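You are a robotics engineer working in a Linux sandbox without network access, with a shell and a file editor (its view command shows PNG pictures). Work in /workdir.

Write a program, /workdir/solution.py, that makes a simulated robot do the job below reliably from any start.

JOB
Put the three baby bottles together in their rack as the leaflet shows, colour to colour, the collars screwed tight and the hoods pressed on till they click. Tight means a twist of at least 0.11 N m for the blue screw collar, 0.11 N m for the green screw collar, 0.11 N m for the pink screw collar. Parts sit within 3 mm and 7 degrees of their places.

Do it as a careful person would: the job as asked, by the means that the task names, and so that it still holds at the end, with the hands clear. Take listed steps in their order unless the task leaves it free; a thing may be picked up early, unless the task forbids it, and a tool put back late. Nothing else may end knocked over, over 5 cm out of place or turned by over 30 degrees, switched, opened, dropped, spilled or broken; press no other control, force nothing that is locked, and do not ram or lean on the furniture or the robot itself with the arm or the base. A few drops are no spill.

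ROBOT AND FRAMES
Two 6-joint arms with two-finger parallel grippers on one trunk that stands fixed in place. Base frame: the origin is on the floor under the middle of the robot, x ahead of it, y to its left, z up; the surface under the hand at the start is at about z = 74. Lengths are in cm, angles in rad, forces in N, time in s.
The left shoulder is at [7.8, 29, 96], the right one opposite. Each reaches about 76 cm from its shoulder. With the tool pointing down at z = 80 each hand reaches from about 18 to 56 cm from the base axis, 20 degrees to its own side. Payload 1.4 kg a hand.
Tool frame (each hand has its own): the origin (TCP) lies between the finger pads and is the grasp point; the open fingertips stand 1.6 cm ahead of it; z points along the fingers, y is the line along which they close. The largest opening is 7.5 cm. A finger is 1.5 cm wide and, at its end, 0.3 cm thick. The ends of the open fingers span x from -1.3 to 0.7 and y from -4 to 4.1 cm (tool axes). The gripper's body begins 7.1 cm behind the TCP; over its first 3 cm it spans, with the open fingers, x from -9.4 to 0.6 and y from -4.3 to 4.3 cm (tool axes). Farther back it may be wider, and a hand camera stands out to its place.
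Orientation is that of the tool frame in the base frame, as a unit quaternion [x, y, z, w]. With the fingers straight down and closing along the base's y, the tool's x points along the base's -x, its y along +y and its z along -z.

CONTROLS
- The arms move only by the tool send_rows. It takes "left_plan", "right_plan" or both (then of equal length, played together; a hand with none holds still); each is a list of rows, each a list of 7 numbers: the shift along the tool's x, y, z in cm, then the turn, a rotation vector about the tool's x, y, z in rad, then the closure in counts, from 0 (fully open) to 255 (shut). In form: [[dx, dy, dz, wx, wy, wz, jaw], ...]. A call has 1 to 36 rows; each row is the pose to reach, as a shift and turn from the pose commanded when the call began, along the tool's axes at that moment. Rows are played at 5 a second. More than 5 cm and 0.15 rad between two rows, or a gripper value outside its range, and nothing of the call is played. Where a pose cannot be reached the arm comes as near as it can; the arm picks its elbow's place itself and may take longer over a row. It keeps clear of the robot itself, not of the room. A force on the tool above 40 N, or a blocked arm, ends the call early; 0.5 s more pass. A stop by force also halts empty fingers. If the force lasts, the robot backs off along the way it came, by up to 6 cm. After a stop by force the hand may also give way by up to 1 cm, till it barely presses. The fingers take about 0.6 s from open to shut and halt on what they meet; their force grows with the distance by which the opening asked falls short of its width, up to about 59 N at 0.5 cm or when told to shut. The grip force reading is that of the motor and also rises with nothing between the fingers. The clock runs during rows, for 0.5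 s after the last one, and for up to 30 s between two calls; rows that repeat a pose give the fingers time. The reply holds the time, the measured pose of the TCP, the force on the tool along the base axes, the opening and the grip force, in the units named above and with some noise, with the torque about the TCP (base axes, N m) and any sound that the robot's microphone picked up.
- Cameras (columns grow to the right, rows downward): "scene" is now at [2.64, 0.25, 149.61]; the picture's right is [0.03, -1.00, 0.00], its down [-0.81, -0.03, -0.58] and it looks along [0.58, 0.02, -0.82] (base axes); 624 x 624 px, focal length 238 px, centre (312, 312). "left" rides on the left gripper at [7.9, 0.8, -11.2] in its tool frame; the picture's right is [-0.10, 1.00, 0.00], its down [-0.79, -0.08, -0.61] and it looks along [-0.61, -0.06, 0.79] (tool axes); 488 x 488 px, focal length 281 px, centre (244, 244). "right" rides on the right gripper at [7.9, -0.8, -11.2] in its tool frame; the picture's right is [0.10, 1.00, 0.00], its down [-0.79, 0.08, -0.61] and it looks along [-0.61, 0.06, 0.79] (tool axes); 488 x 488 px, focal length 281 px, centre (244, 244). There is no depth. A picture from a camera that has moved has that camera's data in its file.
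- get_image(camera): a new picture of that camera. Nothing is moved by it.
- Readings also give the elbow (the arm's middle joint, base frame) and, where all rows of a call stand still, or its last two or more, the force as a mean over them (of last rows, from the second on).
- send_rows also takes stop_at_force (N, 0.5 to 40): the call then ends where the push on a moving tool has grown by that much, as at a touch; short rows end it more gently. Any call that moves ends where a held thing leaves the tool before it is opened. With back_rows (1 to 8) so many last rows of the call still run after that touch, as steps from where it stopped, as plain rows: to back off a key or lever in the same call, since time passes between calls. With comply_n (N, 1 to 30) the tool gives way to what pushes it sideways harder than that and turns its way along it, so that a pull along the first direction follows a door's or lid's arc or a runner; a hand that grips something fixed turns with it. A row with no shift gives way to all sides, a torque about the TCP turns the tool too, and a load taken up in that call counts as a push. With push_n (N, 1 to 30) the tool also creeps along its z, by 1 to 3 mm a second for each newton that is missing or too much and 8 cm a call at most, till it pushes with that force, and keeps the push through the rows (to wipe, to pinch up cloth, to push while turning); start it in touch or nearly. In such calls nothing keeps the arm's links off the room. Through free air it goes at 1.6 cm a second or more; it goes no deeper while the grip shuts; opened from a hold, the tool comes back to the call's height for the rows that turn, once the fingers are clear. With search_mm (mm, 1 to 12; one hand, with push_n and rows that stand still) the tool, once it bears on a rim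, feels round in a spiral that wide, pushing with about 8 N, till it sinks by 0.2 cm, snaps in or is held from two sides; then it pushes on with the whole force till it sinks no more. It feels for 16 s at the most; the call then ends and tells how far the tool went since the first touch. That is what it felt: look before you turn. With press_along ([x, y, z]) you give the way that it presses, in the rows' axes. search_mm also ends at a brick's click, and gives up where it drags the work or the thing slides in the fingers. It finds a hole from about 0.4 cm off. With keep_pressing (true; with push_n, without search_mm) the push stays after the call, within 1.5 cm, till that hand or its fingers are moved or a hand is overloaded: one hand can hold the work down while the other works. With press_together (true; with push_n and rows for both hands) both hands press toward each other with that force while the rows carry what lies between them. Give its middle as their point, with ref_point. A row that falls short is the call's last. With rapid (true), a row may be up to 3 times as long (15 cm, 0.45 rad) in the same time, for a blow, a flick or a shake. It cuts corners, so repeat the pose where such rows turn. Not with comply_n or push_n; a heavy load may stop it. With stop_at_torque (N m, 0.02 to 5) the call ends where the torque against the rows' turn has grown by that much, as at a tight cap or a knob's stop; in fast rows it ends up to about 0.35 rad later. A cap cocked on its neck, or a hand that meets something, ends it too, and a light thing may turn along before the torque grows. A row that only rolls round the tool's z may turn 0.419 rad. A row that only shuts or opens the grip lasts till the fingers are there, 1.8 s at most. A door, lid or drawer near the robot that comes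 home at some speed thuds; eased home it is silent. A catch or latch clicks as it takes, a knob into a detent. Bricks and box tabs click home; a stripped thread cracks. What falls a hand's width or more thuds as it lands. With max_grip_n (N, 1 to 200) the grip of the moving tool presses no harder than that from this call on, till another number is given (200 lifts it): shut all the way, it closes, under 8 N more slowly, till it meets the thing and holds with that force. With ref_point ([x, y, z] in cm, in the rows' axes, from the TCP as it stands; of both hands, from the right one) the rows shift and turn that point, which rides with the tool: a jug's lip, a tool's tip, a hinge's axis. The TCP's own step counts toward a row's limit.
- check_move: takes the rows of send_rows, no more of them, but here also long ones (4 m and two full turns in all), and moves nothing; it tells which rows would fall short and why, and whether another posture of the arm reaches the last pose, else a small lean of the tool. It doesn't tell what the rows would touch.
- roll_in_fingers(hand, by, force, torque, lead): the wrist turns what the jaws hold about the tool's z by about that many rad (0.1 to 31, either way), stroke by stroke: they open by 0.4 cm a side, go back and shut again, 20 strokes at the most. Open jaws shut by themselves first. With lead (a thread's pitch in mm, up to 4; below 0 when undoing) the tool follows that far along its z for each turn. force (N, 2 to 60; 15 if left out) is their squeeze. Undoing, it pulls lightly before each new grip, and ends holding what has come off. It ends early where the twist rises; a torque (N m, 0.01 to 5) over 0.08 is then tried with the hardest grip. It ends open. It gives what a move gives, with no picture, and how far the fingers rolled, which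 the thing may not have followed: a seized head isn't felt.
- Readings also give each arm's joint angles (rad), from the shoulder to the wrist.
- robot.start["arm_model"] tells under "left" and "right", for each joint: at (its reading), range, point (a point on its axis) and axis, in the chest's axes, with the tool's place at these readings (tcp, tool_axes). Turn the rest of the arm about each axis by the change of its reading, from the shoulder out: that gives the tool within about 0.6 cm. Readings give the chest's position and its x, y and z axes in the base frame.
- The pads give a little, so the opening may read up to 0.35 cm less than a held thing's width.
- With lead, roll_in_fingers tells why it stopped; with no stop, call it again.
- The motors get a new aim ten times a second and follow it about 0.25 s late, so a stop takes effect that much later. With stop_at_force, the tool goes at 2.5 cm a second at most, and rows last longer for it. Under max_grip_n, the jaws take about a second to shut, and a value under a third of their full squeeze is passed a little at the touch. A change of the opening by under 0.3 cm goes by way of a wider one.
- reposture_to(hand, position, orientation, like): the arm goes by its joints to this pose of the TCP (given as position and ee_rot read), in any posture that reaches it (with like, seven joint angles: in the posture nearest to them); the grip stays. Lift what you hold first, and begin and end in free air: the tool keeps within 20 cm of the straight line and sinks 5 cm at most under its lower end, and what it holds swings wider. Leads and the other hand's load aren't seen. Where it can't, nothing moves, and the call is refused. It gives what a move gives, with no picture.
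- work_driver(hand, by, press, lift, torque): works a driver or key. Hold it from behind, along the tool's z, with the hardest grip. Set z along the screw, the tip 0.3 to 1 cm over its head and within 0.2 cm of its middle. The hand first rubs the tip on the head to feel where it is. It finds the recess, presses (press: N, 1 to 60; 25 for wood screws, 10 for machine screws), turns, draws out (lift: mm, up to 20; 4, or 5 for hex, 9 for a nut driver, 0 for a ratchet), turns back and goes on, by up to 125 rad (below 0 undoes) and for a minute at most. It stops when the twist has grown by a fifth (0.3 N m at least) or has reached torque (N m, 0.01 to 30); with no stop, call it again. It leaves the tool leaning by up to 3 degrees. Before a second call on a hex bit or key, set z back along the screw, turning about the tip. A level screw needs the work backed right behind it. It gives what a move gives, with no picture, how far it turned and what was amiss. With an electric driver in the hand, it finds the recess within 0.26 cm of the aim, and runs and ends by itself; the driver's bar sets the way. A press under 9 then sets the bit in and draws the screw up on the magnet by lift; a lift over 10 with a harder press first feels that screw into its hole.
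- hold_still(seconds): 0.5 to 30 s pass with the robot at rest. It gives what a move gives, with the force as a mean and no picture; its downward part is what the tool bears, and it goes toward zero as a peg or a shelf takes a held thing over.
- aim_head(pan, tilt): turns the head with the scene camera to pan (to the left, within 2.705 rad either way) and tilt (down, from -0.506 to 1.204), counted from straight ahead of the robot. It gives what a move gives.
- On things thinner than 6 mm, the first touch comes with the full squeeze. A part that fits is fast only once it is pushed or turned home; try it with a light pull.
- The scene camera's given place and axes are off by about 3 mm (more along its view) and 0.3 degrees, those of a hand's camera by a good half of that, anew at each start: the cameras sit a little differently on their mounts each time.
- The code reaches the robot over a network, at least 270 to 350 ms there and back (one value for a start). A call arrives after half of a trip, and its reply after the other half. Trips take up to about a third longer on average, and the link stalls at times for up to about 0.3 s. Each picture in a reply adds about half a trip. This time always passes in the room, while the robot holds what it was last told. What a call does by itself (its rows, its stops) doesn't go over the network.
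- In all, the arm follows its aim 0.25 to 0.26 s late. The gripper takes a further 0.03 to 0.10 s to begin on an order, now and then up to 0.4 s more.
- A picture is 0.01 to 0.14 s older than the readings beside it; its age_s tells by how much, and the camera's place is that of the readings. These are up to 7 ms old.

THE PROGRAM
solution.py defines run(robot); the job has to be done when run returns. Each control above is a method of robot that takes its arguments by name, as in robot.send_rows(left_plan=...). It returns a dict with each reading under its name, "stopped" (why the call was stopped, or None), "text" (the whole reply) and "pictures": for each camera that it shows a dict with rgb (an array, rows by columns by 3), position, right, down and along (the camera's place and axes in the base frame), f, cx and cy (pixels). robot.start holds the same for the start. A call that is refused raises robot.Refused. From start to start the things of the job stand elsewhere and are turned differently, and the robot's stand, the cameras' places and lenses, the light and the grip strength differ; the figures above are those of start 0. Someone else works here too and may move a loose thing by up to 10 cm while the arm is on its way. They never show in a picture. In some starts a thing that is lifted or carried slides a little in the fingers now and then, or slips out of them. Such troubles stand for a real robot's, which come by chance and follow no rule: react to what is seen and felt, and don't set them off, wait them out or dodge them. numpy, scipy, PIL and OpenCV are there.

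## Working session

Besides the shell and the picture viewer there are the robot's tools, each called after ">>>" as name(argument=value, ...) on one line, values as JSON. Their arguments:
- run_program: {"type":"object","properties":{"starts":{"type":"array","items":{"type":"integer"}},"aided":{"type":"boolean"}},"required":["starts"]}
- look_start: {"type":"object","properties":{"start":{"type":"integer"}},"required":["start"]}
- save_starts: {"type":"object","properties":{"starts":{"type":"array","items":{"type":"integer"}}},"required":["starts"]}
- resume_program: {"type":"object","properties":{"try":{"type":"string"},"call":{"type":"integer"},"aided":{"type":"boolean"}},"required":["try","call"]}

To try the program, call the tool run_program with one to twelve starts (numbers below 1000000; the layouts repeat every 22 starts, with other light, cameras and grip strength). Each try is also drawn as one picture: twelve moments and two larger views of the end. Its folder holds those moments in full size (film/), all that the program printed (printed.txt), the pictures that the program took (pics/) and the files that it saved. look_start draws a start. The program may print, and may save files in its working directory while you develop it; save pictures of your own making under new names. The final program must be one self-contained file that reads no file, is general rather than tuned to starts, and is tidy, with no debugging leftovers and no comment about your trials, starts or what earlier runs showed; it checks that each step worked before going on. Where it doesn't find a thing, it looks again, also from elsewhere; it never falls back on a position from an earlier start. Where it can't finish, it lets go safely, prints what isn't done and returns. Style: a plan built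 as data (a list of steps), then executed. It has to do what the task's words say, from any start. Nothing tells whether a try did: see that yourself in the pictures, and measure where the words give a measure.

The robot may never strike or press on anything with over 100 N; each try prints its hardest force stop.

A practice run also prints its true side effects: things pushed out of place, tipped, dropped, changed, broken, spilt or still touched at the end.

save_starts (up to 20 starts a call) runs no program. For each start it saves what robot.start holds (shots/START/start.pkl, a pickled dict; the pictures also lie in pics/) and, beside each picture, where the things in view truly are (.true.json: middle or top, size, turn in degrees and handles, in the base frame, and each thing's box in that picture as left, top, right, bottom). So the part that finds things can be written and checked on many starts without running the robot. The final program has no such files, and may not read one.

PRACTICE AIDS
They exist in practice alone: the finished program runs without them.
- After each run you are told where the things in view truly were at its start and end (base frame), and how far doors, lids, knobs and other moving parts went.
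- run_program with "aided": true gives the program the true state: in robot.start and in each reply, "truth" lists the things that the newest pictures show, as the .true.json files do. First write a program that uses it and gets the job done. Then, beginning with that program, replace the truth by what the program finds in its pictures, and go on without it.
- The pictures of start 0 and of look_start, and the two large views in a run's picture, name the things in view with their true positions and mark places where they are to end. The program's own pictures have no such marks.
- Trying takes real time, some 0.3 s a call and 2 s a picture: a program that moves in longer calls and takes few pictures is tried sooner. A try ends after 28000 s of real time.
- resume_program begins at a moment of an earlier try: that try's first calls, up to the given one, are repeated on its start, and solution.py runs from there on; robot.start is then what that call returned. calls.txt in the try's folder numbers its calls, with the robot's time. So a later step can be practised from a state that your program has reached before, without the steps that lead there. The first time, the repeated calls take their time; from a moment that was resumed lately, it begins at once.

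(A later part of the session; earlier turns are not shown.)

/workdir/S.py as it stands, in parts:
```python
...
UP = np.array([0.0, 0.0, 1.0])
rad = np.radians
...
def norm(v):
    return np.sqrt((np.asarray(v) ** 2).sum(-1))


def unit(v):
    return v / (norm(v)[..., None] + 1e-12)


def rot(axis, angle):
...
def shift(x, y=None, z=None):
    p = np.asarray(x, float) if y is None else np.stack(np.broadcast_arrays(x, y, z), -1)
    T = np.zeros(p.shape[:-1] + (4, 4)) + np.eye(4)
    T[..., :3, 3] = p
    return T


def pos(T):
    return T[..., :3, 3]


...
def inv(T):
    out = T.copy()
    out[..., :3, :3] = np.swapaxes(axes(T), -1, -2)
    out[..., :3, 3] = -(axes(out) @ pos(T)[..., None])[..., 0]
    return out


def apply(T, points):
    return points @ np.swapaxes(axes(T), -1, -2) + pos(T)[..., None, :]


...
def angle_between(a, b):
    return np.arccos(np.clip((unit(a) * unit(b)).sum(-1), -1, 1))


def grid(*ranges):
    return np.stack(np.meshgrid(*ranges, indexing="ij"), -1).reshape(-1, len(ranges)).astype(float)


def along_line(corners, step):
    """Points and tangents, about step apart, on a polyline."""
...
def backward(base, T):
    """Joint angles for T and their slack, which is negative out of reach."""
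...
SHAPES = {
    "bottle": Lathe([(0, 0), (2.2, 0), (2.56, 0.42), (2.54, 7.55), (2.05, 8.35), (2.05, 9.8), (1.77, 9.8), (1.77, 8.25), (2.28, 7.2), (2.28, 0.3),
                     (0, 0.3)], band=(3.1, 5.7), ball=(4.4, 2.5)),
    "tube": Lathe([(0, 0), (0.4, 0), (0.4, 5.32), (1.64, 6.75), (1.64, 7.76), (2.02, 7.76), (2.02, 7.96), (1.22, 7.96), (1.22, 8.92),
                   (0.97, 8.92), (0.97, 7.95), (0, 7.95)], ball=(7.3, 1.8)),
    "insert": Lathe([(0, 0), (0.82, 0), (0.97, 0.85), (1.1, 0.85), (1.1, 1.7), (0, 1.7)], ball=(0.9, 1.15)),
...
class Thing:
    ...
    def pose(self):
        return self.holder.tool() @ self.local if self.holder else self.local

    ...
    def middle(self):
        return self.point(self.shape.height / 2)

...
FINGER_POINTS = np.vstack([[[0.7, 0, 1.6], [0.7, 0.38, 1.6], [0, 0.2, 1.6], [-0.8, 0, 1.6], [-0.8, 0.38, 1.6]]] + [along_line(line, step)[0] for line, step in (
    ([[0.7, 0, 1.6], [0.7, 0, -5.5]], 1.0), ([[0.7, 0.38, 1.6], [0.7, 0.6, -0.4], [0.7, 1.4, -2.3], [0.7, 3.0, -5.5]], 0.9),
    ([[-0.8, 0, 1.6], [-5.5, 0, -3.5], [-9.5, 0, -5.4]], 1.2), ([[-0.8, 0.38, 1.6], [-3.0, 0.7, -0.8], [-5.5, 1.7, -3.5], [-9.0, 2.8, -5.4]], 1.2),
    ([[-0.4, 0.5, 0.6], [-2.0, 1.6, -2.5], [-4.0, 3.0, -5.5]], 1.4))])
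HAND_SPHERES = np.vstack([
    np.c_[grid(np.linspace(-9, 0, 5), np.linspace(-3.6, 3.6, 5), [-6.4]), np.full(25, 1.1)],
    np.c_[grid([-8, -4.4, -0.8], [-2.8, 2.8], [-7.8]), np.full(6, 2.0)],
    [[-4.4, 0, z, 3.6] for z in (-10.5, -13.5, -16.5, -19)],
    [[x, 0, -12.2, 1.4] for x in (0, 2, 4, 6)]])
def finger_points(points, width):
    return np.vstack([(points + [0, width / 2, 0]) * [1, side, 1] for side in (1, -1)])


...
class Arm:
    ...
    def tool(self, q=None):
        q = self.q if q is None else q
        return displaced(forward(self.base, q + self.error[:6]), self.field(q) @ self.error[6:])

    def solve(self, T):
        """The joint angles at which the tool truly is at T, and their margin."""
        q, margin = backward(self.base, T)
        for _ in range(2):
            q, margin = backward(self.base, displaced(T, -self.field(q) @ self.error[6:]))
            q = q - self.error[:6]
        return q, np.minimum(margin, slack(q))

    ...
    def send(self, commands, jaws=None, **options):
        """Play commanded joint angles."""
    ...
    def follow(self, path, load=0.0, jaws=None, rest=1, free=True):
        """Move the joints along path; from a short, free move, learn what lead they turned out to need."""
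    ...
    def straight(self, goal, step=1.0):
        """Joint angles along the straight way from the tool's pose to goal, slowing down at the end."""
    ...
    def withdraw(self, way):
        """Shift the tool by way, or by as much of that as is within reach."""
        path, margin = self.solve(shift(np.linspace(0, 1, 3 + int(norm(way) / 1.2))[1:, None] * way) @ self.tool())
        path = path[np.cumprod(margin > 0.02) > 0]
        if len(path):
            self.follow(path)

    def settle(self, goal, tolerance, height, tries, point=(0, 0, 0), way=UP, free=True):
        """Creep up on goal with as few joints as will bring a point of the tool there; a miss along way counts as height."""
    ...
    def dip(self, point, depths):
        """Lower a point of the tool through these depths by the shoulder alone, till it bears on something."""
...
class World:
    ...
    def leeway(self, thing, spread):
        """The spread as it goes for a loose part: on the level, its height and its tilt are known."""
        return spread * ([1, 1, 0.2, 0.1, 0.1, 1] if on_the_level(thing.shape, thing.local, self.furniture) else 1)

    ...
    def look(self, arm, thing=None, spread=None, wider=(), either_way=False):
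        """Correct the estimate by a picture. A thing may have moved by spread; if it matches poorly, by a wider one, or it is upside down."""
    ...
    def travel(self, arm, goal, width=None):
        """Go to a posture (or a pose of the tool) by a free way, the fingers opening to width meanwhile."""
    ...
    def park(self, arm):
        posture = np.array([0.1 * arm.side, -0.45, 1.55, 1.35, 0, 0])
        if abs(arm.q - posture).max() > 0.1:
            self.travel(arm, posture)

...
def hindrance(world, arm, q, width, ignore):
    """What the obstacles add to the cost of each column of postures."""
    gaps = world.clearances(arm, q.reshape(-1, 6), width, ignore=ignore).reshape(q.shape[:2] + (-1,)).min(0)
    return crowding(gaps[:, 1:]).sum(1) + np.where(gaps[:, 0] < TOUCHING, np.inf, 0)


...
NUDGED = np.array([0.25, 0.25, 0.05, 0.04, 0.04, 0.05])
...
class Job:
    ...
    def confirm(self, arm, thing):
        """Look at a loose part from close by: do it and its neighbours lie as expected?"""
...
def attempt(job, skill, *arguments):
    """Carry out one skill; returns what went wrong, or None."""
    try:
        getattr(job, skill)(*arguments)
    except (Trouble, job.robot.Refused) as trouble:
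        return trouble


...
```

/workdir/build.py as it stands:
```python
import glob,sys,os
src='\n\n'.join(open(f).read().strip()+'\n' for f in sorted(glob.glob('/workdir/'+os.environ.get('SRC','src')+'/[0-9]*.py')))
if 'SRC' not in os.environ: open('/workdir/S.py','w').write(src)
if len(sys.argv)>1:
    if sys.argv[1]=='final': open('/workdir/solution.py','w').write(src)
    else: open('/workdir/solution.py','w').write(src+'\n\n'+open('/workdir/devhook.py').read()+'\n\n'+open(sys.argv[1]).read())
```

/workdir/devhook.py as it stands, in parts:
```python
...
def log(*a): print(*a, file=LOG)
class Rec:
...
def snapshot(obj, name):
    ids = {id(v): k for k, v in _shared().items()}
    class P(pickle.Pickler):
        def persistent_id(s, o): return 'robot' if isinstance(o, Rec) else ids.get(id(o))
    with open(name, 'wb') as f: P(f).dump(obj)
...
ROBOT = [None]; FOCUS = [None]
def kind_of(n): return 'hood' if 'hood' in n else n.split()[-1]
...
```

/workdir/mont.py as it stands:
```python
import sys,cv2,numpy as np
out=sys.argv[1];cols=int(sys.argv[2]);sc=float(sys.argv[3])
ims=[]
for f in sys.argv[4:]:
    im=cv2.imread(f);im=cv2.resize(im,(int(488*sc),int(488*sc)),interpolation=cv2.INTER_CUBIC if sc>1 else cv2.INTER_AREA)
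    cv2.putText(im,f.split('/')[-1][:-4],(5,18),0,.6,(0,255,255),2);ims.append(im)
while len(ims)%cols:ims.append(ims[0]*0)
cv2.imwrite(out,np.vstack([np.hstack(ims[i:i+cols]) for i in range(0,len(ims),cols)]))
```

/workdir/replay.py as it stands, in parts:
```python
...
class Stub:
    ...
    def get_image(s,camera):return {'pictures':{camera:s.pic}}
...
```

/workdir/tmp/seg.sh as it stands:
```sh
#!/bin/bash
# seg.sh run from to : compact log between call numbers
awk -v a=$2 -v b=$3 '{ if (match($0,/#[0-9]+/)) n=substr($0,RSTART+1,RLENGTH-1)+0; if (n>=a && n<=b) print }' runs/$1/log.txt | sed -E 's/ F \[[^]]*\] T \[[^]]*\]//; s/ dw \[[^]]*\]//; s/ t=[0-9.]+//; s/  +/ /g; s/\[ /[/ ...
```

```bash
cd /workdir && cat src/10_geometry.py | sed -n 1,200p; cat tmp/pl.py tmp/plall.sh; cat dev.py 2>/dev/null || cat tmp/dev.py
```

```text
from collections import Counter, namedtuple
from contextlib import suppress

import cv2
import numpy as np
from scipy.optimize import linear_sum_assignment
from scipy.spatial import cKDTree
from scipy.spatial.transform import Rotation

cv2.setNumThreads(1)

# ---------------------------------------------------------------------------
# Poses are 4 x 4 matrices (cm); every helper takes whole stacks of them.
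# ---------------------------------------------------------------------------

TABLE = 74.0
UP = np.array([0.0, 0.0, 1.0])
rad = np.radians


class Trouble(Exception):
    """A step did not go as it should."""


def norm(v):
    return np.sqrt((np.asarray(v) ** 2).sum(-1))


def unit(v):
    return v / (norm(v)[..., None] + 1e-12)


def rot(axis, angle):
    angle = np.asarray(angle, float)
    i, j = (axis + 1) % 3, (axis + 2) % 3
    T = np.zeros(angle.shape + (4, 4))
    T[..., axis, axis] = T[..., 3, 3] = 1
    T[..., i, i] = T[..., j, j] = np.cos(angle)
    T[..., j, i] = np.sin(angle)
    T[..., i, j] = -T[..., j, i]
    return T


def shift(x, y=None, z=None):
    p = np.asarray(x, float) if y is None else np.stack(np.broadcast_arrays(x, y, z), -1)
    T = np.zeros(p.shape[:-1] + (4, 4)) + np.eye(4)
    T[..., :3, 3] = p
    return T


def pos(T):
    return T[..., :3, 3]


def axes(T):
    return T[..., :3, :3]


def inv(T):
    out = T.copy()
    out[..., :3, :3] = np.swapaxes(axes(T), -1, -2)
    out[..., :3, 3] = -(axes(out) @ pos(T)[..., None])[..., 0]
    return out


def apply(T, points):
    return points @ np.swapaxes(axes(T), -1, -2) + pos(T)[..., None, :]


def turn_matrix(w):
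    return Rotation.from_rotvec(np.reshape(w, (-1, 3))).as_matrix().reshape(np.shape(w) + (3,))


def turn_vector(R):
    return Rotation.from_matrix(R.reshape(-1, 3, 3)).as_rotvec().reshape(R.shape[:-1])


def displaced(T, d):
    """T shifted by d[:3] and turned about its own origin by d[3:], in its parent's axes."""
    out = shift(pos(T) + d[..., :3])
    out[..., :3, :3] = turn_matrix(d[..., 3:]) @ axes(T)
    return out


def difference(A, B):
    """The displacement that takes A to B."""
    return np.concatenate([pos(B) - pos(A), turn_vector(axes(B) @ np.swapaxes(axes(A), -1, -2))], -1)


def along(point, axis):
    """A pose at point whose z lies along axis."""
    return shift(point) @ rot(2, np.arctan2(axis[..., 1], axis[..., 0])) @ rot(1, np.arccos(np.clip(axis[..., 2], -1, 1)))


def angle_between(a, b):
    return np.arccos(np.clip((unit(a) * unit(b)).sum(-1), -1, 1))


def grid(*ranges):
    return np.stack(np.meshgrid(*ranges, indexing="ij"), -1).reshape(-1, len(ranges)).astype(float)


def along_line(corners, step):
    """Points and tangents, about step apart, on a polyline."""
    corners = np.asarray(corners, float)
    points, tangents = [], []
    for a, b in zip(corners[:-1], corners[1:]):
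        n = max(1, int(norm(b - a) / step + 0.5))
        points.append(a + (b - a) * ((np.arange(n) + 0.5) / n)[:, None])
        tangents.append(np.tile(unit(b - a), (n, 1)))
    return np.vstack(points), np.vstack(tangents)


# ---------------------------------------------------------------------------
# Kinematics of one arm: swivel, three pitch joints, wrist yaw and wrist roll.
# ---------------------------------------------------------------------------

UPPER_ARM, FOREARM, FOREARM_BEND, WRIST_LINK = 26.4, np.hypot(6, 24.5), np.arctan2(6, 24.5), 7.4
WRIST_TO_TCP = np.array([4.4, 0.0, 16.63])
JOINT_LOW = np.array([-2.5, -1.53, 0.035, -1.536, -1.536, -2.059])
JOINT_HIGH = np.array([2.5, 2.05, 3.05, 1.536, 1.536, 2.059])


def skeleton(base, q):
    """Shoulder, elbow, end of the forearm and wrist."""
    pitch = np.cumsum(q[..., 1:4], -1) - [0, FOREARM_BEND, 0]
    links = np.array([UPPER_ARM, FOREARM, WRIST_LINK])
    zero = np.zeros(pitch.shape[:-1] + (1,))
    r = 2 + np.concatenate([zero, np.cumsum(links * np.sin(pitch), -1)], -1)
    z = np.concatenate([zero, np.cumsum(links * np.cos(pitch), -1)], -1)
    return base + np.stack([r * np.cos(q[..., :1]), r * np.sin(q[..., :1]), z], -1)


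def forward(base, q):
    turn = rot(2, q[..., 0]) @ rot(1, q[..., 1:4].sum(-1)) @ rot(0, q[..., 4]) @ rot(2, q[..., 5])
    return shift(skeleton(base, q)[..., 3, :]) @ turn @ shift(WRIST_TO_TCP)


def slack(q):
    """How far (rad) the joints stay from a limit or a straight elbow."""
    return np.minimum(np.minimum(q - JOINT_LOW, JOINT_HIGH - q).min(-1), 0.4 * (q[..., 2] - FOREARM_BEND))


def backward(base, T):
    """Joint angles for T and their slack, which is negative out of reach."""
    wrist = pos(T) - axes(T) @ WRIST_TO_TCP - base
    swivel = np.arctan2(wrist[..., 1], wrist[..., 0])
    M = rot(2, -swivel) @ T
    pitch = np.arctan2(M[..., 0, 2], M[..., 2, 2]) % (2 * np.pi)
    r = norm(wrist[..., :2]) - 2 - WRIST_LINK * np.sin(pitch)
    z = wrist[..., 2] - WRIST_LINK * np.cos(pitch)
    c = (r * r + z * z - UPPER_ARM ** 2 - FOREARM ** 2) / (2 * UPPER_ARM * FOREARM)
    bend = np.arccos(np.clip(c, -1, 1))
    shoulder = np.arctan2(r, z) - np.arctan2(FOREARM * np.sin(bend), UPPER_ARM + FOREARM * np.cos(bend))
    elbow = bend + FOREARM_BEND
    q = np.stack([swivel, shoulder, elbow, pitch - shoulder - elbow,
                  -np.arcsin(np.clip(M[..., 1, 2], -1, 1)), np.arctan2(M[..., 1, 0], M[..., 1, 1])], -1)
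    return q, np.where(c < 1, slack(q), 1 - c)


def jacobian(base, q):
    """How the tool shifts and turns with each joint."""
    T, swivel = forward(base, q), rot(2, q[..., 0])
    pitched = swivel @ rot(1, q[..., 1:4].sum(-1))
    spins = np.stack([swivel[..., :3, 2]] + [swivel[..., :3, 1]] * 3 + [pitched[..., :3, 0], T[..., :3, 2]], -2)
    points = skeleton(base, q)[..., [0, 0, 1, 2, 3, 3], :]
    points[..., 0, :] = base
    return np.swapaxes(np.concatenate([np.cross(spins, pos(T)[..., None, :] - points), spins], -1), -1, -2)
from replay import *
import time
H={"bottle":0,"tube":2.0,"insert":10.07,"teat":9.97,"collar":8.65,"hood":10.6}
def do(s,verbose=False):
    w,found,T=pickle.load(open(f'data/world{s}.pkl','rb'));t0=time.time()
    for t in found:
        t.shape=t.pieces[0].shape=SHAPES[t.kind]
        tr=[x for x in T if kind_of(x['name'])==t.kind and norm(t.middle()-x['centre'])<1.5]
        if tr and t.kind=='insert' and abs(np.degrees(angle_between(t.local[:3,2],UP))-tr[0]['tilt'])>90:t.local=true_pose(tr[0])
        w.add(t,np.full(6,.1))
    stacks={c:[] for c in COLOURS};out=[]
    seat=lambda k,c:shift(pos(w.rack.local@shift(0,(1-COLOURS.index(c))*RING_PITCH,0.8+H[k])))
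    for k in H:
        for c in COLOURS:
            cand=[t for t in found if t.kind==k and not t.seated and t.colour in(None,c)]
            if not cand:out.append(f'NONE {k}');continue
            if len(cand)>1:
                free=[x for x in COLOURS if not any(t.kind==k for t in stacks[x])]
                M=np.array([[min(Planner(w,t,seat(k,x),stacks[x]).cheapest()[0],15) for t in cand] for x in free])
                i,j=linear_sum_assignment(M);t=cand[j[list(i).index(free.index(c))]] if free.index(c) in i else cand[0]
            else:t=cand[0]
            t1=time.time();P=Planner(w,t,seat(k,c),stacks[c]);cost,legs=P.cheapest();d=cost
            if cost>7:P.add_relays();cost,legs=P.cheapest()
            desc=' '.join(f"{l.arm.name[0]}{np.degrees(np.arctan2(-l.grip[2,0],-l.grip[2,2])):.0f}"+(f'd{l.doubt:g}' if l.doubt else '')+(f'f{l.fall:.1f}' if l.final and l.fall else '') for l in legs)
            if verbose or len(legs)!=1 or cost>8:out.append(f'{t}{t.middle()[:2].round().astype(int)}t{np.degrees(angle_between(t.local[:3,2],UP)):.0f}>{c[0]} {d:.0f}/{cost:.1f} [{desc}] {time.time()-t1:.0f}s')
            t.local=seat(k,c);t.seated=True;stacks[c].append(t)
    print(s,f'{time.time()-t0:.0f}s',*out,sep='\n   ',flush=True)
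for s in sys.argv[1:]:do(int(s),len(sys.argv)==2)
python3 build.py; (python3 tmp/pl.py $(seq 0 2 21) > tmp/a.txt 2>&1 & python3 tmp/pl.py $(seq 1 2 21) > tmp/b.txt 2>&1; wait); cat tmp/a.txt tmp/b.txt | paste -sd' ' | sed 's/ \([0-9]\+\)    \([0-9]\+s\)/\n\1 \2/g; s/    / | /g'
"""offline helpers"""
import sys; sys.path.insert(0,'/workdir')
import S, pickle, glob, os
from S import *
np.set_printoptions(precision=2, suppress=True, linewidth=200)
def _shared(): return dict(SHAPES, RING=RING, POST=POST, PLATE=PLATE, BOARD=BOARD, LEAFLET=LEAFLET)
def restore(name, robot=None):
    class U(pickle.Unpickler):
        def persistent_load(s, k): return robot if k == 'robot' else _shared()[k]
    return U(open(name, 'rb')).load()
def load(name):
    """world, view (as before the fit), truth"""
    w, arm, p, truth = restore(name)
    p = dict(p, rgb=cv2.imdecode(p['rgb'], 1)); v = View(p, arm.mount if arm else w.head, arm); v.rgb = p['rgb']
    return w, v, truth
def calls(run):
    out = []
    with open(f'/workdir/runs/{run}/calls.pkl', 'rb') as f:
        while True:
            try: out.append(pickle.load(f))
            except EOFError: return out
def side_view(v, pose, r=3.4, z0=-.5, z1=11.5, k=60):
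    """picture resampled on the plane through the thing's axis, facing the camera"""
    eye = apply(inv(pose), v.eye[None])[0]; b = np.arctan2(eye[1], eye[0])
    Z, R = np.meshgrid(np.arange(z1, z0, -1 / k), np.arange(-r, r, 1 / k), indexing='ij')
    d = np.hypot(*eye[:2]); c = abs(R) / d
    a = b + np.sign(R) * np.arccos(c)
    P = np.stack([abs(R) * np.cos(a), abs(R) * np.sin(a), Z], -1)
    px = v.project(apply(pose, P.reshape(-1, 3))).reshape(R.shape + (2,)).astype('f4')
    im = cv2.remap(v.rgb[..., ::-1].copy(), px, None, cv2.INTER_CUBIC)
    for z in range(int(np.ceil(z0)), int(z1) + 1):
        y = int((z1 - z) * k); cv2.line(im, (0, y), (12, y), (0, 255, 255)); cv2.putText(im, str(z), (12, y + 4), 0, .4, (0, 255, 255))
    for x in range(-int(r), int(r) + 1):
        X = int((x + r) * k); cv2.line(im, (X, 0), (X, 12), (0, 255, 255))
    return im
def kind_of(n): return 'hood' if 'hood' in n else n.split()[-1]
def true_pose(t):
    T = rot(2, rad(t['yaw'])) @ rot(0, rad(t['tilt'])) if t['tilt'] else np.eye(4)
    return shift(t['centre']) @ T @ shift(0, 0, -t['size'][2] / 2)
def survey_dir(s): return glob.glob(f'/workdir/runs/02[23]_start{s}')[0]
def truth_of(s):
    out = []
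    for t in pickle.load(open(survey_dir(s) + '/truth.pkl', 'rb')):
        k = kind_of(t['name'])
        if k in SHAPES and not any(kind_of(o['name']) == k and norm(np.array(o['centre']) - t['centre']) < 1.5 for o in out): out.append(t)
    return out
```

```bash
cd /workdir && grep -n "green hood" runs/034_start24/log.txt | sed -E 's/ F \[[^]]*\] T \[[^]]*\]//; s/ dw \[[^]]*\]//; s/  +/ /g' | cut -c1-220 | head -50
```

```text
43: #45 LOOK q=0.94 n=213 r dp [-0.02 0.04 -0.02] green hood:[0.41 0. 0. ]/0d s1.00n16 
48:FOUND blue collar[ 50 -32]t0 green collar[ 42 -30]t0 pink collar[ 40 -44]t0 blue hood[ 48 -23]t1 green hood[ 79 -35]t0 pink hood[ 31 -42]t1 insert[38 -9]t0 insert[60 49]t0 insert[51 21]t0 green bottle[44 23]t0 pink bo
1215: plan green hood cost inf legs 0 sites 2
1216: plan green hood cost inf legs 0 sites 10
1217:TROUBLE seat hood green no grip takes the green hood to its seat
1222: plan green hood cost inf legs 0 sites 2
1223: plan green hood cost inf legs 0 sites 10
1224:TROUBLE seat hood green no grip takes the green hood to its seat
1266: plan green hood cost 13.8 legs 1 sites 2
1267: plan green hood cost 13.1 legs 2 sites 10
1268:PICK green hood [ 79.28 -34.9 76.41] t0 right lean 60 w4.80 d4 final False fall 0.05 rest [ 54.81 -31.48 74.8 ] t0
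1270: #1060 LOOK q=1.00 n=178 r dp [ 0.13 -0.23 -0.07] green hood:[-0.12 0.18 0. ]/0d s1.00n84 ERR [0.16 0.28 0.01] t0/0
1271: seek green hood r2 -> 0.74 [ 78.63 -34.73 76.4 ] t0
1277: plan green hood cost 11.6 legs 1 sites 2
1278: plan green hood cost 10.8 legs 2 sites 10
1279:PICK green hood [ 78.63 -34.73 76.4 ] t0 right lean 60 w4.80 d4 final False fall 0.05 rest [ 54.81 -31.48 74.8 ] t0
1281: #1063 LOOK q=1.00 n=181 r dp [-0.05 -0. -0.03] green hood:[ 0.24 -0.01 0. ]/0d s1.00n87 ERR [-0.13 0.26 0. ] t0/0
1282: seek green hood r2 -> 0.73 [ 78.41 -34.75 76.4 ] t0
1288: plan green hood cost 11.2 legs 1 sites 2
1289: plan green hood cost 10.5 legs 2 sites 10
1290:PICK green hood [ 78.41 -34.75 76.4 ] t0 right lean 60 w4.80 d4 final False fall 0.05 rest [38.25 10.49 74. ] t0
1292: #1066 LOOK q=1.00 n=177 r dp [-0.07 0.04 -0.01] green hood:[ 0.26 -0.16 0. ]/0d s1.00n83 ERR [-0.33 0.09 0. ] t0/0
1293: seek green hood r2 -> 0.71 [ 78.25 -34.94 76.4 ] t0
1299: plan green hood cost 11.1 legs 1 sites 2
1300: plan green hood cost 10.3 legs 2 sites 10
1301:PICK green hood [ 78.25 -34.94 76.4 ] t0 right lean 60 w4.80 d4 final False fall 0.05 rest [38.25 10.49 74. ] t0
1303: #1069 LOOK q=1.00 n=181 r dp [-0.06 -0.03 0.04] green hood:[ 0.14 0.15 -0. ]/0d s1.00n87 ERR [-0.61 0.21 -0. ] t0/0
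1304: seek green hood r2 -> 0.72 [ 78.39 -34.79 76.4 ] t0
1306: #1071 LOOK q=0.62 n=185 r dp [-0.01 -0.02 0. ] green hood:[ 0.03 0.01 -0. ]/1d s0.58n91 ERR [-0.59 0.22 -0. ] t0/0
1312:TROUBLE seat hood green the fingers missed the green hood
```

```bash
cd /workdir && bash tmp/seg.sh 034_start24 1058 1080 200 | head -70; python3 mont.py tmp/m.png 3 0.55 runs/034_start24/snap/0045.jpg runs/034_start24/snap/1069.jpg runs/034_start24/snap/1071.jpg
```

```text
 #1059 r 14r at [75.39 -35.18 80.82] miss [-0.28 -0.56 -0.84] dq [-7 9 6 -2 3 -3] w 6.73
 #1060 LOOK q=1.00 n=178 r dp [0.13 -0.23 -0.07] green hood:[-0.12 0.18 0.]/0d s1.00n84 ERR [0.16 0.28 0.01] t0/0
 seek green hood r2 -> 0.74 [78.63 -34.73 76.4] t0
TROUBLE seat hood green the way is out of reach
attempt:1990 < seat:1732 < pick:1774 < straight:1048
STEP free_hands #1060 cpu=152
 #1061 r 6r at [75.44 -35.2 85.82] miss [0.05 0.02 -0.05] dq [0 6 -12 8 -1 0] w 6.73
STEP seat hood green #1061 cpu=152
 plan green hood cost 11.6 legs 1 sites 2
 plan green hood cost 10.8 legs 2 sites 10
PICK green hood [78.63 -34.73 76.4] t0 right lean 60 w4.80 d4 final False fall 0.05 rest [54.81 -31.48 74.8] t0
 #1062 r 3r at [74.78 -34.43 80.82] miss [-0.26 -0. -0.83] dq [-1 11 1 5 -3 1] w 6.73
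 #1063 LOOK q=1.00 n=181 r dp [-0.05 -0. -0.03] green hood:[0.24 -0.01 0.]/0d s1.00n87 ERR [-0.13 0.26 0.] t0/0
 seek green hood r2 -> 0.73 [78.41 -34.75 76.4] t0
TROUBLE seat hood green the way is out of reach
attempt:1990 < seat:1732 < pick:1774 < straight:1048
STEP free_hands #1063 cpu=154
 #1064 r 6r at [74.79 -34.43 85.82] miss [0.07 -0. 0.03] dq [0 0 3 -9 2 1] w 6.73
STEP seat hood green #1064 cpu=154
 plan green hood cost 11.2 legs 1 sites 2
 plan green hood cost 10.5 legs 2 sites 10
PICK green hood [78.41 -34.75 76.4] t0 right lean 60 w4.80 d4 final False fall 0.05 rest [38.25 10.49 74.] t0
 #1065 r 2r at [74.37 -34.68 80.72] miss [-0.43 -0.03 -0.93] dq [0 3 18 -4 6 5] w 6.73
 #1066 LOOK q=1.00 n=177 r dp [-0.07 0.04 -0.01] green hood:[0.26 -0.16 0.]/0d s1.00n83 ERR [-0.33 0.09 0.] t0/0
 seek green hood r2 -> 0.71 [78.25 -34.94 76.4] t0
TROUBLE seat hood green the way is out of reach
attempt:1990 < seat:1732 < pick:1774 < straight:1048
STEP free_hands #1066 cpu=154
 #1067 r 6r at [74.26 -34.62 85.74] miss [-0.04 0.03 0.03] dq [0 -4 7 -5 -3 -1] w 6.73
STEP seat hood green #1067 cpu=154
 plan green hood cost 11.1 legs 1 sites 2
 plan green hood cost 10.3 legs 2 sites 10
PICK green hood [78.25 -34.94 76.4] t0 right lean 60 w4.80 d4 final False fall 0.05 rest [38.25 10.49 74.] t0
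 #1068 r 2r at [74.4 -34.59 81.07] miss [-0.24 0.09 -0.58] dq [0 4 8 0 -4 2] w 6.73
 #1069 LOOK q=1.00 n=181 r dp [-0.06 -0.03 0.04] green hood:[0.14 0.15 -0.]/0d s1.00n87 ERR [-0.61 0.21 -0.] t0/0
 seek green hood r2 -> 0.72 [78.39 -34.79 76.4] t0
 #1070 r 5r at [76.05 -34.68 79.62] miss [-0.1 -0.05 0.34] dq [-1 -16 21 -7 -1 1] w 6.73
 #1071 LOOK q=0.62 n=185 r dp [-0.01 -0.02 0.] green hood:[0.03 0.01 -0.]/1d s0.58n91 ERR [-0.59 0.22 -0.] t0/0
 #1072 r 6r at [76.77 -34.71 78.49] miss [-0. -0.06 0.24] dq [-2 -9 11 -5 -4 0] w 6.73
 #1073 r 2r at [76.6 -34.65 78.26] miss [-0.04 -0.01 -0.07] dq [0 0 2 0 3 -1] w 6.73
 #1074 r 2r at [76.63 -34.67 78.26] miss [-0.02 -0.01 -0.06] dq [0 3 -5 5 1 0] w 6.73
 #1075 closed 0.03 0.0
 #1078 r 5r at [74.94 -34.57 81.69] miss [0.13 -0.08 0.04] dq [-1 4 -4 -6 0 -1] w 5.94
TROUBLE seat hood green the fingers missed the green hood
attempt:1990 < seat:1732 < pick:1784
STEP free_hands #1078 cpu=156
 #1079 r 6r at [74.89 -34.51 86.52] miss [-0.06 0.05 -0.18] dq [0 0 6 -3 -1 0] w 5.94
STEP press hood blue #1079 cpu=156
```

View /workdir/tmp/m.png

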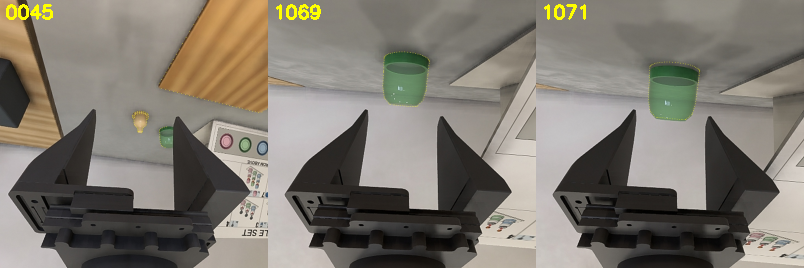

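```bash
cd /workdir && python3 build.py && cat > tmp/far1.py <<'E'
from dev import *
import sys
rng=np.random.default_rng(0)
def surface(shape):
    sec=shape.section; pts,tan=along_line(sec,0.12); n2=tan[:,::-1]*[1,-1]
    keep=(pts[:,0]>1.2)&(n2[:,0]>-0.01); pts,n2=pts[keep],n2[keep]
    a=rad(np.arange(0,360,4))
    P=np.stack([pts[:,:1]*np.cos(a),pts[:,:1]*np.sin(a),pts[:,1:]+0*a],-1).reshape(-1,3)
    N=np.stack([n2[:,:1]*np.cos(a),n2[:,:1]*np.sin(a),n2[:,1:]+0*a],-1).reshape(-1,3)
    return P,N
def reach(T):
    # farthest distance of the part's axis from the swivel axis, best spin
    sp=rad(np.arange(-60,61,4)); lo=np.full(len(sp),50.); hi=np.full(len(sp),85.)
    for _ in range(12):
        m=(lo+hi)/2
        ok=backward(np.array([0,0,96.]),shift(m,0*m,74+0*m)@rot(2,sp)@T)[1]>0.04
        lo=np.where(ok,m,lo);hi=np.where(ok,hi,m)
    return lo.max(),np.degrees(sp[lo.argmax()])
cam=np.array([[8.4,-0.8,-11.9]])
def judge(kind,P,N,lean,roll,x,z):
    T=shift(x,0,z)@rot(1,np.pi-lean)@rot(2,roll)
    L=apply(inv(T),P)
    inside=(L[:,0]<0.7)&(L[:,2]<1.6)&(L[:,0]>0.92*L[:,2]-2.28)
    if inside.sum()<20:return None
    i=np.flatnonzero(inside);a=i[L[i,1].argmax()];b=i[L[i,1].argmin()]
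    w=L[a,1]-L[b,1];mid=(L[a,1]+L[b,1])/2
    T=T@shift(0,mid,0)
    line=unit(P[a]-P[b])
    f=apply(T,finger_points(FINGER_POINTS,w+1.0))[:,2].min()
    c=min(apply(T,cam)[0,2]-1.75,(apply(T,HAND_SPHERES[:,:3])[:,2]-HAND_SPHERES[:,3]).min())
    if f<0.25 or c<0.3:return None
    ahead=np.degrees(np.arcsin(np.clip(max(-P[a,0]/norm(P[a,:2]),-P[b,0]/norm(P[b,:2])),-1,1)))
    wedge=np.degrees(angle_between(P[a,:2],-P[b,:2]))/2
    return T,w,wedge,P[a,2],P[b,2]
for kind in sys.argv[1:]:
    P,N=surface(SHAPES[kind])
    for roll in (0,10,20,30,40,-20):
        best={}
        for lean in range(42,84,3):
            for z in np.arange(1,6.1,0.25):
                for x in (-1.0,-1.5,-2.0,-2.5):
                    r=judge(kind,P,N,rad(lean),rad(roll),x,z)
                    if r is None: continue
                    T,w,wedge,ha,hb=r
                    if w<3.9 or max(ha,hb)>SHAPES[kind].height-0.3+0.25*(kind=='collar'): continue
                    R,sp=reach(T)
                    k=0 if wedge<6 else 1 if wedge<18 else 2 if wedge<30 else 3
                    if k<3 and R>best.get(k,(0,))[0]:best[k]=(R,lean,x,z,w,wedge,ha,hb,sp)
        for k in sorted(best):print(kind,'roll',roll,'reach %.1f lean %d x %.1f z %.2f w %.2f wedge %.0f h %.1f %.1f spin %.0f'%best[k])
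E
cd tmp && (python3 far1.py hood > a.txt & python3 far1.py collar > b.txt; wait); cat a.txt b.txt | head -50
```

```text
hood roll 0 reach 74.6 lean 66 x -1.0 z 5.50 w 4.12 wedge 2 h 4.3 4.3 spin 0
hood roll 0 reach 75.1 lean 66 x -1.5 z 5.50 w 4.06 wedge 10 h 4.3 4.3 spin 0
hood roll 0 reach 75.6 lean 66 x -2.0 z 5.25 w 4.13 wedge 22 h 4.0 4.0 spin 0
hood roll 10 reach 74.7 lean 66 x -1.0 z 5.25 w 4.34 wedge 2 h 4.4 3.6 spin -4
hood roll 10 reach 75.2 lean 66 x -1.5 z 5.25 w 4.34 wedge 10 h 4.3 3.6 spin -4
hood roll 10 reach 75.7 lean 66 x -2.0 z 5.25 w 4.04 wedge 24 h 4.3 3.6 spin -4
hood roll 20 reach 74.9 lean 66 x -1.0 z 5.00 w 4.64 wedge 2 h 4.4 2.9 spin -8
hood roll 20 reach 75.4 lean 66 x -1.5 z 5.00 w 4.57 wedge 10 h 4.4 2.9 spin -8
hood roll 20 reach 75.8 lean 66 x -2.0 z 5.00 w 4.23 wedge 24 h 4.4 3.1 spin -8
hood roll 30 reach 75.2 lean 66 x -1.0 z 4.75 w 4.93 wedge 2 h 4.5 2.1 spin -12
hood roll 30 reach 75.6 lean 66 x -1.5 z 4.75 w 4.82 wedge 10 h 4.5 2.2 spin -8
hood roll 30 reach 76.1 lean 66 x -2.0 z 4.75 w 4.49 wedge 24 h 4.5 2.4 spin -8
hood roll 40 reach 75.5 lean 66 x -1.0 z 4.50 w 5.39 wedge 0 h 4.5 1.3 spin -12
hood roll 40 reach 75.9 lean 66 x -1.5 z 4.50 w 5.19 wedge 10 h 4.5 1.5 spin -12
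hood roll 40 reach 76.3 lean 66 x -2.0 z 4.25 w 5.00 wedge 22 h 4.4 1.5 spin -12
hood roll -20 reach 74.9 lean 66 x -1.0 z 5.00 w 4.64 wedge 2 h 2.9 4.4 spin 8
hood roll -20 reach 75.4 lean 66 x -1.5 z 5.00 w 4.57 wedge 10 h 2.9 4.4 spin 8
hood roll -20 reach 75.8 lean 66 x -2.0 z 5.00 w 4.23 wedge 24 h 3.1 4.4 spin 8
collar roll 0 reach 73.1 lean 60 x -1.0 z 3.75 w 4.24 wedge 0 h 2.5 2.5 spin 0
collar roll 0 reach 73.6 lean 60 x -1.5 z 3.75 w 4.11 wedge 14 h 2.4 2.4 spin 0
collar roll 0 reach 74.1 lean 60 x -2.0 z 3.50 w 3.93 wedge 22 h 2.5 2.5 spin 0
collar roll 10 reach 73.2 lean 60 x -1.0 z 3.50 w 4.72 wedge 0 h 2.5 1.8 spin -4
collar roll 10 reach 73.7 lean 60 x -1.5 z 3.50 w 4.58 wedge 14 h 2.5 1.8 spin -4
collar roll 10 reach 74.2 lean 60 x -2.0 z 3.50 w 4.26 wedge 24 h 2.5 1.9 spin -4
collar roll 20 reach 72.6 lean 57 x -1.0 z 3.25 w 4.85 wedge 2 h 2.5 1.1 spin -8
collar roll 20 reach 73.1 lean 57 x -1.5 z 3.25 w 4.69 wedge 14 h 2.5 1.2 spin -8
collar roll 20 reach 74.0 lean 57 x -2.5 z 2.75 w 4.24 wedge 26 h 2.5 1.7 spin -4
collar roll 30 reach 69.3 lean 45 x -1.0 z 3.25 w 4.89 wedge 10 h 2.5 0.8 spin -12
collar roll 30 reach 72.0 lean 51 x -2.0 z 3.00 w 4.48 wedge 26 h 2.5 0.9 spin -8
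collar roll -20 reach 73.4 lean 60 x -1.0 z 3.25 w 4.85 wedge 0 h 1.1 2.5 spin 8
collar roll -20 reach 73.8 lean 60 x -1.5 z 3.00 w 4.82 wedge 12 h 0.9 2.5 spin 8
collar roll -20 reach 74.3 lean 60 x -2.0 z 3.25 w 4.40 wedge 24 h 1.4 2.5 spin 8
```

```bash
cd /workdir && cat build.py && grep -n "STEP secure" runs/034_start{24,27,29,22}/log.txt | head -5 && cat > tmp/x1.py <<'E'
def draw_near(self, thing, force, most):
    world = self.world
    arm = min(world.arms, key=lambda arm: norm(thing.middle() - arm.base))
    out = unit((thing.middle() - arm.base) * [1, 1, 0])
    choices = grid(np.arange(-1, most + 0.01, 0.25), rad(np.arange(45, 80, 5)), rad([-90, 90]), rad(np.arange(-8, 9, 4)))
    def goals(choice, back=0, height=0):
        beyond, lean, roll, spin = choice.T
        top = thing.middle() * [1, 1, 0] + (apply(thing.pose(), thing.shape.rims)[:, 2].max() + 0.3 + height) * UP
        return shift(top + np.multiply.outer(beyond - back, out)) @ rot(2, np.arctan2(out[1], out[0]) + spin) @ rot(1, np.pi - lean) @ rot(2, roll) @ shift(0, 0, -1.6)
    def best():
        q, margin = arm.solve(np.array([goals(choices), goals(choices, 6), goals(choices, 0, 2.5)]))
        able = np.flatnonzero(margin.min(0) > 0.06)
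        costs = hindrance(world, arm, q[:, able], 0, [thing]) - 3 * choices[able, 0] + choices[able, 1]
        log('choice', choices[able[costs.argmin()]] * [1, 57.3, 57.3, 57.3], costs.min())
        return choices[able[costs.argmin()]]
    choice = best()
    world.park(arm.partner)
    world.travel(arm, goals(choice, 2, 3), 0)
    self.confirm(arm, thing)
    choices = choices[choices[:, 2] == choice[2]]
    choice = best()
    arm.follow(arm.straight(goals(choice, 0, 1.5)))
    arm.settle(goals(choice, 0, 1.5), 0.25, 0.6, 2)
    world.look(arm, thing, world.leeway(thing, 0.2 * NUDGED))
    arm.dip(np.array([0, 0, 1.6]), [1.5, 2.0])
    path = arm.solve(np.array([goals(choice, back) for back in np.linspace(0, 6, 13)]))[0]
    load = arm.load(path, -force * UP)
    arm.send(arm.q + np.outer([0.3, 0.6, 1], load[0]))
    log('pressed', arm.force, pos(arm.tool() @ shift(0, 0, 1.6)))
    for part in (slice(1, 5), slice(5, 9), slice(9, 13)):
        arm.follow(path[part], load[part], free=False)
        self.robot.get_image(camera=arm.name); 
        log('truth', [(t['name'], t['centre'], t['tilt']) for t in self.robot.truth if kind_of(t['name']) == thing.kind], pos(arm.tool() @ shift(0, 0, 1.6)))
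        cv2.imwrite(f'd{self.robot.n}.jpg', self.robot.last['pictures'][arm.name]['rgb'][..., ::-1])
    arm.send(arm.q + np.outer([0.6, 0.3, 0], load[-1]))
    arm.withdraw(4 * UP)
    thing.local = shift(-6 * out) @ thing.local
    self.confirm(arm, thing)
    log('after', thing.middle(), [(t['name'], t['centre'], t['tilt']) for t in self.robot.truth if kind_of(t['name']) == thing.kind])

def run(robot):
    rob = ROBOT[0] = Rec(robot)
    job = Job(rob)
    attempt(job, 'survey')
    snapshot((job, ('x',)), f'step{rob.n:04d}.pkl'); log('SURVEYED', rob.n)
    w = job.world
    far = max((t for t in w.things if t.kind in ('hood', 'collar')), key=lambda t: min(norm((t.middle() - a.base)[:2]) for a in w.arms))
    FOCUS[0] = far; log('far', far, far.middle())
    try: draw_near(job, far, 4, 1.0 if far.kind == 'hood' else 1.75)
    except Exception: log(traceback.format_exc())
E
python3 build.py tmp/x1.py
```

```text
import glob,sys,os
src='\n\n'.join(open(f).read().strip()+'\n' for f in sorted(glob.glob('/workdir/'+os.environ.get('SRC','src')+'/[0-9]*.py')))
if 'SRC' not in os.environ: open('/workdir/S.py','w').write(src)
if len(sys.argv)>1:
    if sys.argv[1]=='final': open('/workdir/solution.py','w').write(src)
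    else: open('/workdir/solution.py','w').write(src+'\n\n'+open('/workdir/devhook.py').read()+'\n\n'+open(sys.argv[1]).read())
runs/034_start24/log.txt:49:STEP secure tube None #49 t=111.9 cpu=35
runs/034_start27/log.txt:27:STEP secure tube None #27 t=43.4 cpu=24
runs/034_start29/log.txt:27:STEP secure tube None #27 t=44.7 cpu=25
runs/034_start22/log.txt:27:STEP secure tube None #27 t=45.5 cpu=26
runs/034_start22/log.txt:40:STEP secure tube None #31 t=82.2 cpu=31
```

>>> run_program(starts=[18,7,2,5], aided=true)

```text
start 18: the program ran to its end; ended at 75 s after 31 calls; force stops 0; side effects: none; picture: runs/035_start18/film.png
truly, at the start (base frame, cm): blue baby bottle middle [46.1, 29.8, 79.7], turned -45.0 degrees; vent tube middle [35.2, 37.2, 76.1], turned 170.0 degrees; vent insert middle [37.9, -6.6, 74.9], turned -165.0 degrees; bottle teat middle [50.0, -50.1, 76.3], turned -82.0 degrees; green baby bottle middle [58.7, 28.8, 79.7], turned -1.0 degrees; vent tube middle [37.1, 21.5, 75.7], turned 20.0 degrees; vent insert middle [38.1, 3.0, 74.9], turned 180.0 degrees; bottle teat middle [55.8, -17.7, 77.1], turned -67.0 degrees; pink baby bottle middle [53.7, 57.4, 78.9], turned 4.0 degrees; vent tube middle [52.9, 20.2, 76.1], turned -173.0 degrees; vent insert middle [32.9, 5.1, 74.9], turned 16.0 degrees; bottle teat middle [35.5, -42.1, 76.7], turned -81.0 degrees; blue screw collar middle [48.4, -25.8, 76.1], turned 16.0 degrees; blue teat hood middle [50.2, -37.8, 77.2], turned -147.0 degrees; green screw collar middle [32.2, -27.7, 75.9], turned 156.0 degrees; green teat hood middle [80.7, -20.8, 76.4], turned 12.0 degrees
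truly, at the end (base frame, cm): blue baby bottle middle [46.1, 29.8, 79.7], turned -45.0 degrees; vent tube middle [35.2, 37.2, 76.1], turned 170.0 degrees; vent insert middle [37.9, -6.6, 74.9], turned -165.0 degrees; bottle teat middle [50.0, -50.1, 76.3], turned -82.0 degrees; green baby bottle middle [58.7, 28.8, 79.7], turned -1.0 degrees; vent tube middle [37.1, 21.5, 75.7], turned 20.0 degrees; vent insert middle [38.1, 3.0, 74.9], turned 180.0 degrees; bottle teat middle [55.8, -17.7, 77.1], turned -67.0 degrees; pink baby bottle middle [53.7, 57.4, 78.9], turned 4.0 degrees; vent tube middle [52.9, 20.2, 76.1], turned -173.0 degrees; vent insert middle [32.9, 5.1, 74.9], turned 16.0 degrees; blue screw collar middle [48.4, -25.8, 76.1], turned 16.0 degrees; green screw collar middle [32.2, -27.7, 75.9], turned 156.0 degrees; green teat hood middle [80.7, -20.8, 76.4], turned 12.0 degrees; pink teat hood middle [39.0, -17.3, 77.2], turned 118.0 degrees; leaflet middle [81.1, 8.3, 87.3], turned -97.0 degrees

start 7: the program ran to its end; ended at 79 s after 31 calls; force stops 0; side effects: none; picture: runs/035_start7/film.png
truly, at the start (base frame, cm): blue baby bottle middle [46.8, 35.3, 79.7], turned -40.0 degrees; vent tube middle [59.4, 14.8, 75.7], turned 12.0 degrees; vent insert middle [31.5, -1.2, 74.9], turned -134.0 degrees; bottle teat middle [38.2, -5.5, 76.3], turned -87.0 degrees; green baby bottle middle [71.6, 36.4, 76.5], turned -85.0 degrees; vent tube middle [34.0, 22.7, 75.7], turned 139.0 degrees; vent insert middle [62.3, 44.6, 74.9], turned 82.0 degrees; bottle teat middle [68.7, -56.6, 76.3], turned 19.0 degrees; pink baby bottle middle [52.4, 18.0, 79.7], turned 157.0 degrees; vent tube middle [37.3, 3.5, 75.3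], turned 165.0 degrees; vent insert middle [43.9, 16.3, 75.7], turned -34.0 degrees; bottle teat middle [36.8, -12.7, 76.3], turned -11.0 degrees; blue screw collar middle [45.4, -45.8, 75.9], turned 6.0 degrees; blue teat hood middle [54.0, -24.8, 77.2], turned 153.0 degrees; green screw collar middle [78.7, -45.1, 75.3], turned -97.0 degrees; green teat hood middle [38.6, -30.2, 77.2], turned 151.0 degrees
truly, at the end (base frame, cm): blue baby bottle middle [46.8, 35.3, 79.7], turned -40.0 degrees; vent tube middle [59.4, 14.8, 75.7], turned 12.0 degrees; vent insert middle [31.5, -1.2, 74.9], turned -134.0 degrees; bottle teat middle [38.2, -5.5, 76.3], turned -87.0 degrees; green baby bottle middle [71.6, 36.4, 76.5], turned -85.0 degrees; vent tube middle [34.0, 22.7, 75.7], turned 139.0 degrees; vent insert middle [62.3, 44.6, 74.9], turned 82.0 degrees; bottle teat middle [68.7, -56.6, 76.3], turned 19.0 degrees; pink baby bottle middle [52.4, 18.0, 79.7], turned 157.0 degrees; vent tube middle [37.3, 3.5, 75.3], turned 165.0 degrees; vent insert middle [43.9, 16.3, 75.7], turned -34.0 degrees; bottle teat middle [36.8, -12.7, 76.3], turned -11.0 degrees; blue teat hood middle [54.0, -24.8, 77.2], turned 153.0 degrees; green screw collar middle [78.7, -45.1, 75.3], turned -97.0 degrees; green teat hood middle [38.6, -30.2, 77.2], turned 151.0 degrees; pink screw collar middle [34.5, -19.7, 75.8], turned -51.0 degrees

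start 2: the program ran to its end; ended at 76 s after 33 calls; force stops 0; side effects: none; picture: runs/035_start2/film.png
truly, at the start (base frame, cm): blue baby bottle middle [33.5, 28.1, 79.7], turned -83.0 degrees; vent tube middle [40.3, 9.0, 75.3], turned -8.0 degrees; vent insert middle [38.2, -8.8, 74.9], turned 93.0 degrees; bottle teat middle [32.9, -1.2, 76.3], turned -36.0 degrees; green baby bottle middle [44.1, 22.9, 79.7], turned 26.0 degrees; vent tube middle [35.6, 37.3, 75.9], turned -81.0 degrees; vent insert middle [59.7, 48.9, 74.9], turned 147.0 degrees; bottle teat middle [36.8, -15.4, 76.3], turned 115.0 degrees; pink baby bottle middle [55.3, 36.5, 79.7], turned -159.0 degrees; vent tube middle [60.2, 27.5, 76.1], turned 23.0 degrees; vent insert middle [50.6, 20.3, 75.7], turned -75.0 degrees; bottle teat middle [74.4, -44.9, 76.3], turned -144.0 degrees; blue screw collar middle [49.5, -31.6, 76.1], turned 52.0 degrees; blue teat hood middle [47.7, -22.7, 77.2], turned -73.0 degrees; green screw collar middle [42.1, -30.2, 76.1], turned 2.0 degrees; green teat hood middle [79.0, -35.0, 76.4], turned 105.0 degrees
truly, at the end (base frame, cm): blue baby bottle middle [33.5, 28.1, 79.7], turned -83.0 degrees; vent tube middle [40.3, 9.0, 75.3], turned -8.0 degrees; vent insert middle [38.2, -8.8, 74.9], turned 93.0 degrees; bottle teat middle [32.9, -1.2, 76.3], turned -36.0 degrees; green baby bottle middle [44.1, 22.9, 79.7], turned 26.0 degrees; vent tube middle [35.6, 37.3, 75.9], turned -81.0 degrees; vent insert middle [59.7, 48.9, 74.9], turned 147.0 degrees; bottle teat middle [36.8, -15.4, 76.3], turned 115.0 degrees; pink baby bottle middle [55.3, 36.5, 79.7], turned -159.0 degrees; vent tube middle [60.2, 27.5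, 76.1], turned 23.0 degrees; vent insert middle [50.6, 20.3, 75.7], turned -75.0 degrees; bottle teat middle [74.4, -44.9, 76.3], turned -144.0 degrees; blue screw collar middle [49.5, -31.6, 76.1], turned 52.0 degrees; blue teat hood middle [47.7, -22.7, 77.2], turned -73.0 degrees; green screw collar middle [42.1, -30.2, 76.1], turned 2.0 degrees; green teat hood middle [79.0, -35.0, 76.4], turned 105.0 degrees

start 5: the program ran to its end; ended at 75 s after 32 calls; force stops 0; side effects: none; picture: runs/035_start5/film.png
truly, at the start (base frame, cm): blue baby bottle middle [78.3, 26.2, 78.9], turned 21.0 degrees; vent tube middle [65.5, 38.0, 75.3], turned -4.0 degrees; vent insert middle [43.2, -5.3, 74.9], turned -65.0 degrees; bottle teat middle [32.7, -51.8, 76.7], turned -96.0 degrees; green baby bottle middle [59.9, 45.5, 78.9], turned 74.0 degrees; vent tube middle [38.4, 9.7, 75.7], turned -52.0 degrees; vent insert middle [31.2, 16.6, 74.9], turned -35.0 degrees; bottle teat middle [45.0, -27.3, 77.1], turned 149.0 degrees; pink baby bottle middle [47.5, 49.3, 78.9], turned 110.0 degrees; vent tube middle [55.1, 11.5, 75.7], turned 127.0 degrees; vent insert middle [44.3, 14.3, 75.7], turned -45.0 degrees; bottle teat middle [31.5, -37.1, 76.8], turned 69.0 degrees; blue screw collar middle [46.5, -36.4, 76.1], turned 21.0 degrees; blue teat hood middle [53.0, -51.9, 76.8], turned -105.0 degrees; green screw collar middle [57.6, -39.3, 76.1], turned 176.0 degrees; green teat hood middle [74.4, -54.1, 76.4], turned -105.0 degrees
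truly, at the end (base frame, cm): blue baby bottle middle [78.3, 26.2, 78.9], turned 21.0 degrees; vent tube middle [65.5, 38.0, 75.3], turned -4.0 degrees; vent insert middle [43.2, -5.3, 74.9], turned -65.0 degrees; bottle teat middle [32.7, -51.8, 76.7], turned -96.0 degrees; green baby bottle middle [59.9, 45.5, 78.9], turned 74.0 degrees; vent tube middle [38.4, 9.7, 75.7], turned -52.0 degrees; vent insert middle [31.2, 16.6, 74.9], turned -35.0 degrees; bottle teat middle [45.0, -27.3, 77.1], turned 149.0 degrees; pink baby bottle middle [47.5, 49.3, 78.9], turned 110.0 degrees; vent tube middle [55.1, 11.5, 75.7], turned 127.0 degrees; vent insert middle [44.3, 14.3, 75.7], turned -45.0 degrees; bottle teat middle [31.5, -37.1, 76.8], turned 69.0 degrees; blue screw collar middle [46.5, -36.4, 76.1], turned 21.0 degrees; blue teat hood middle [53.0, -51.9, 76.8], turned -105.0 degrees; green screw collar middle [57.6, -39.3, 76.1], turned 176.0 degrees; green teat hood middle [74.4, -54.1, 76.4], turned -105.0 degrees
```

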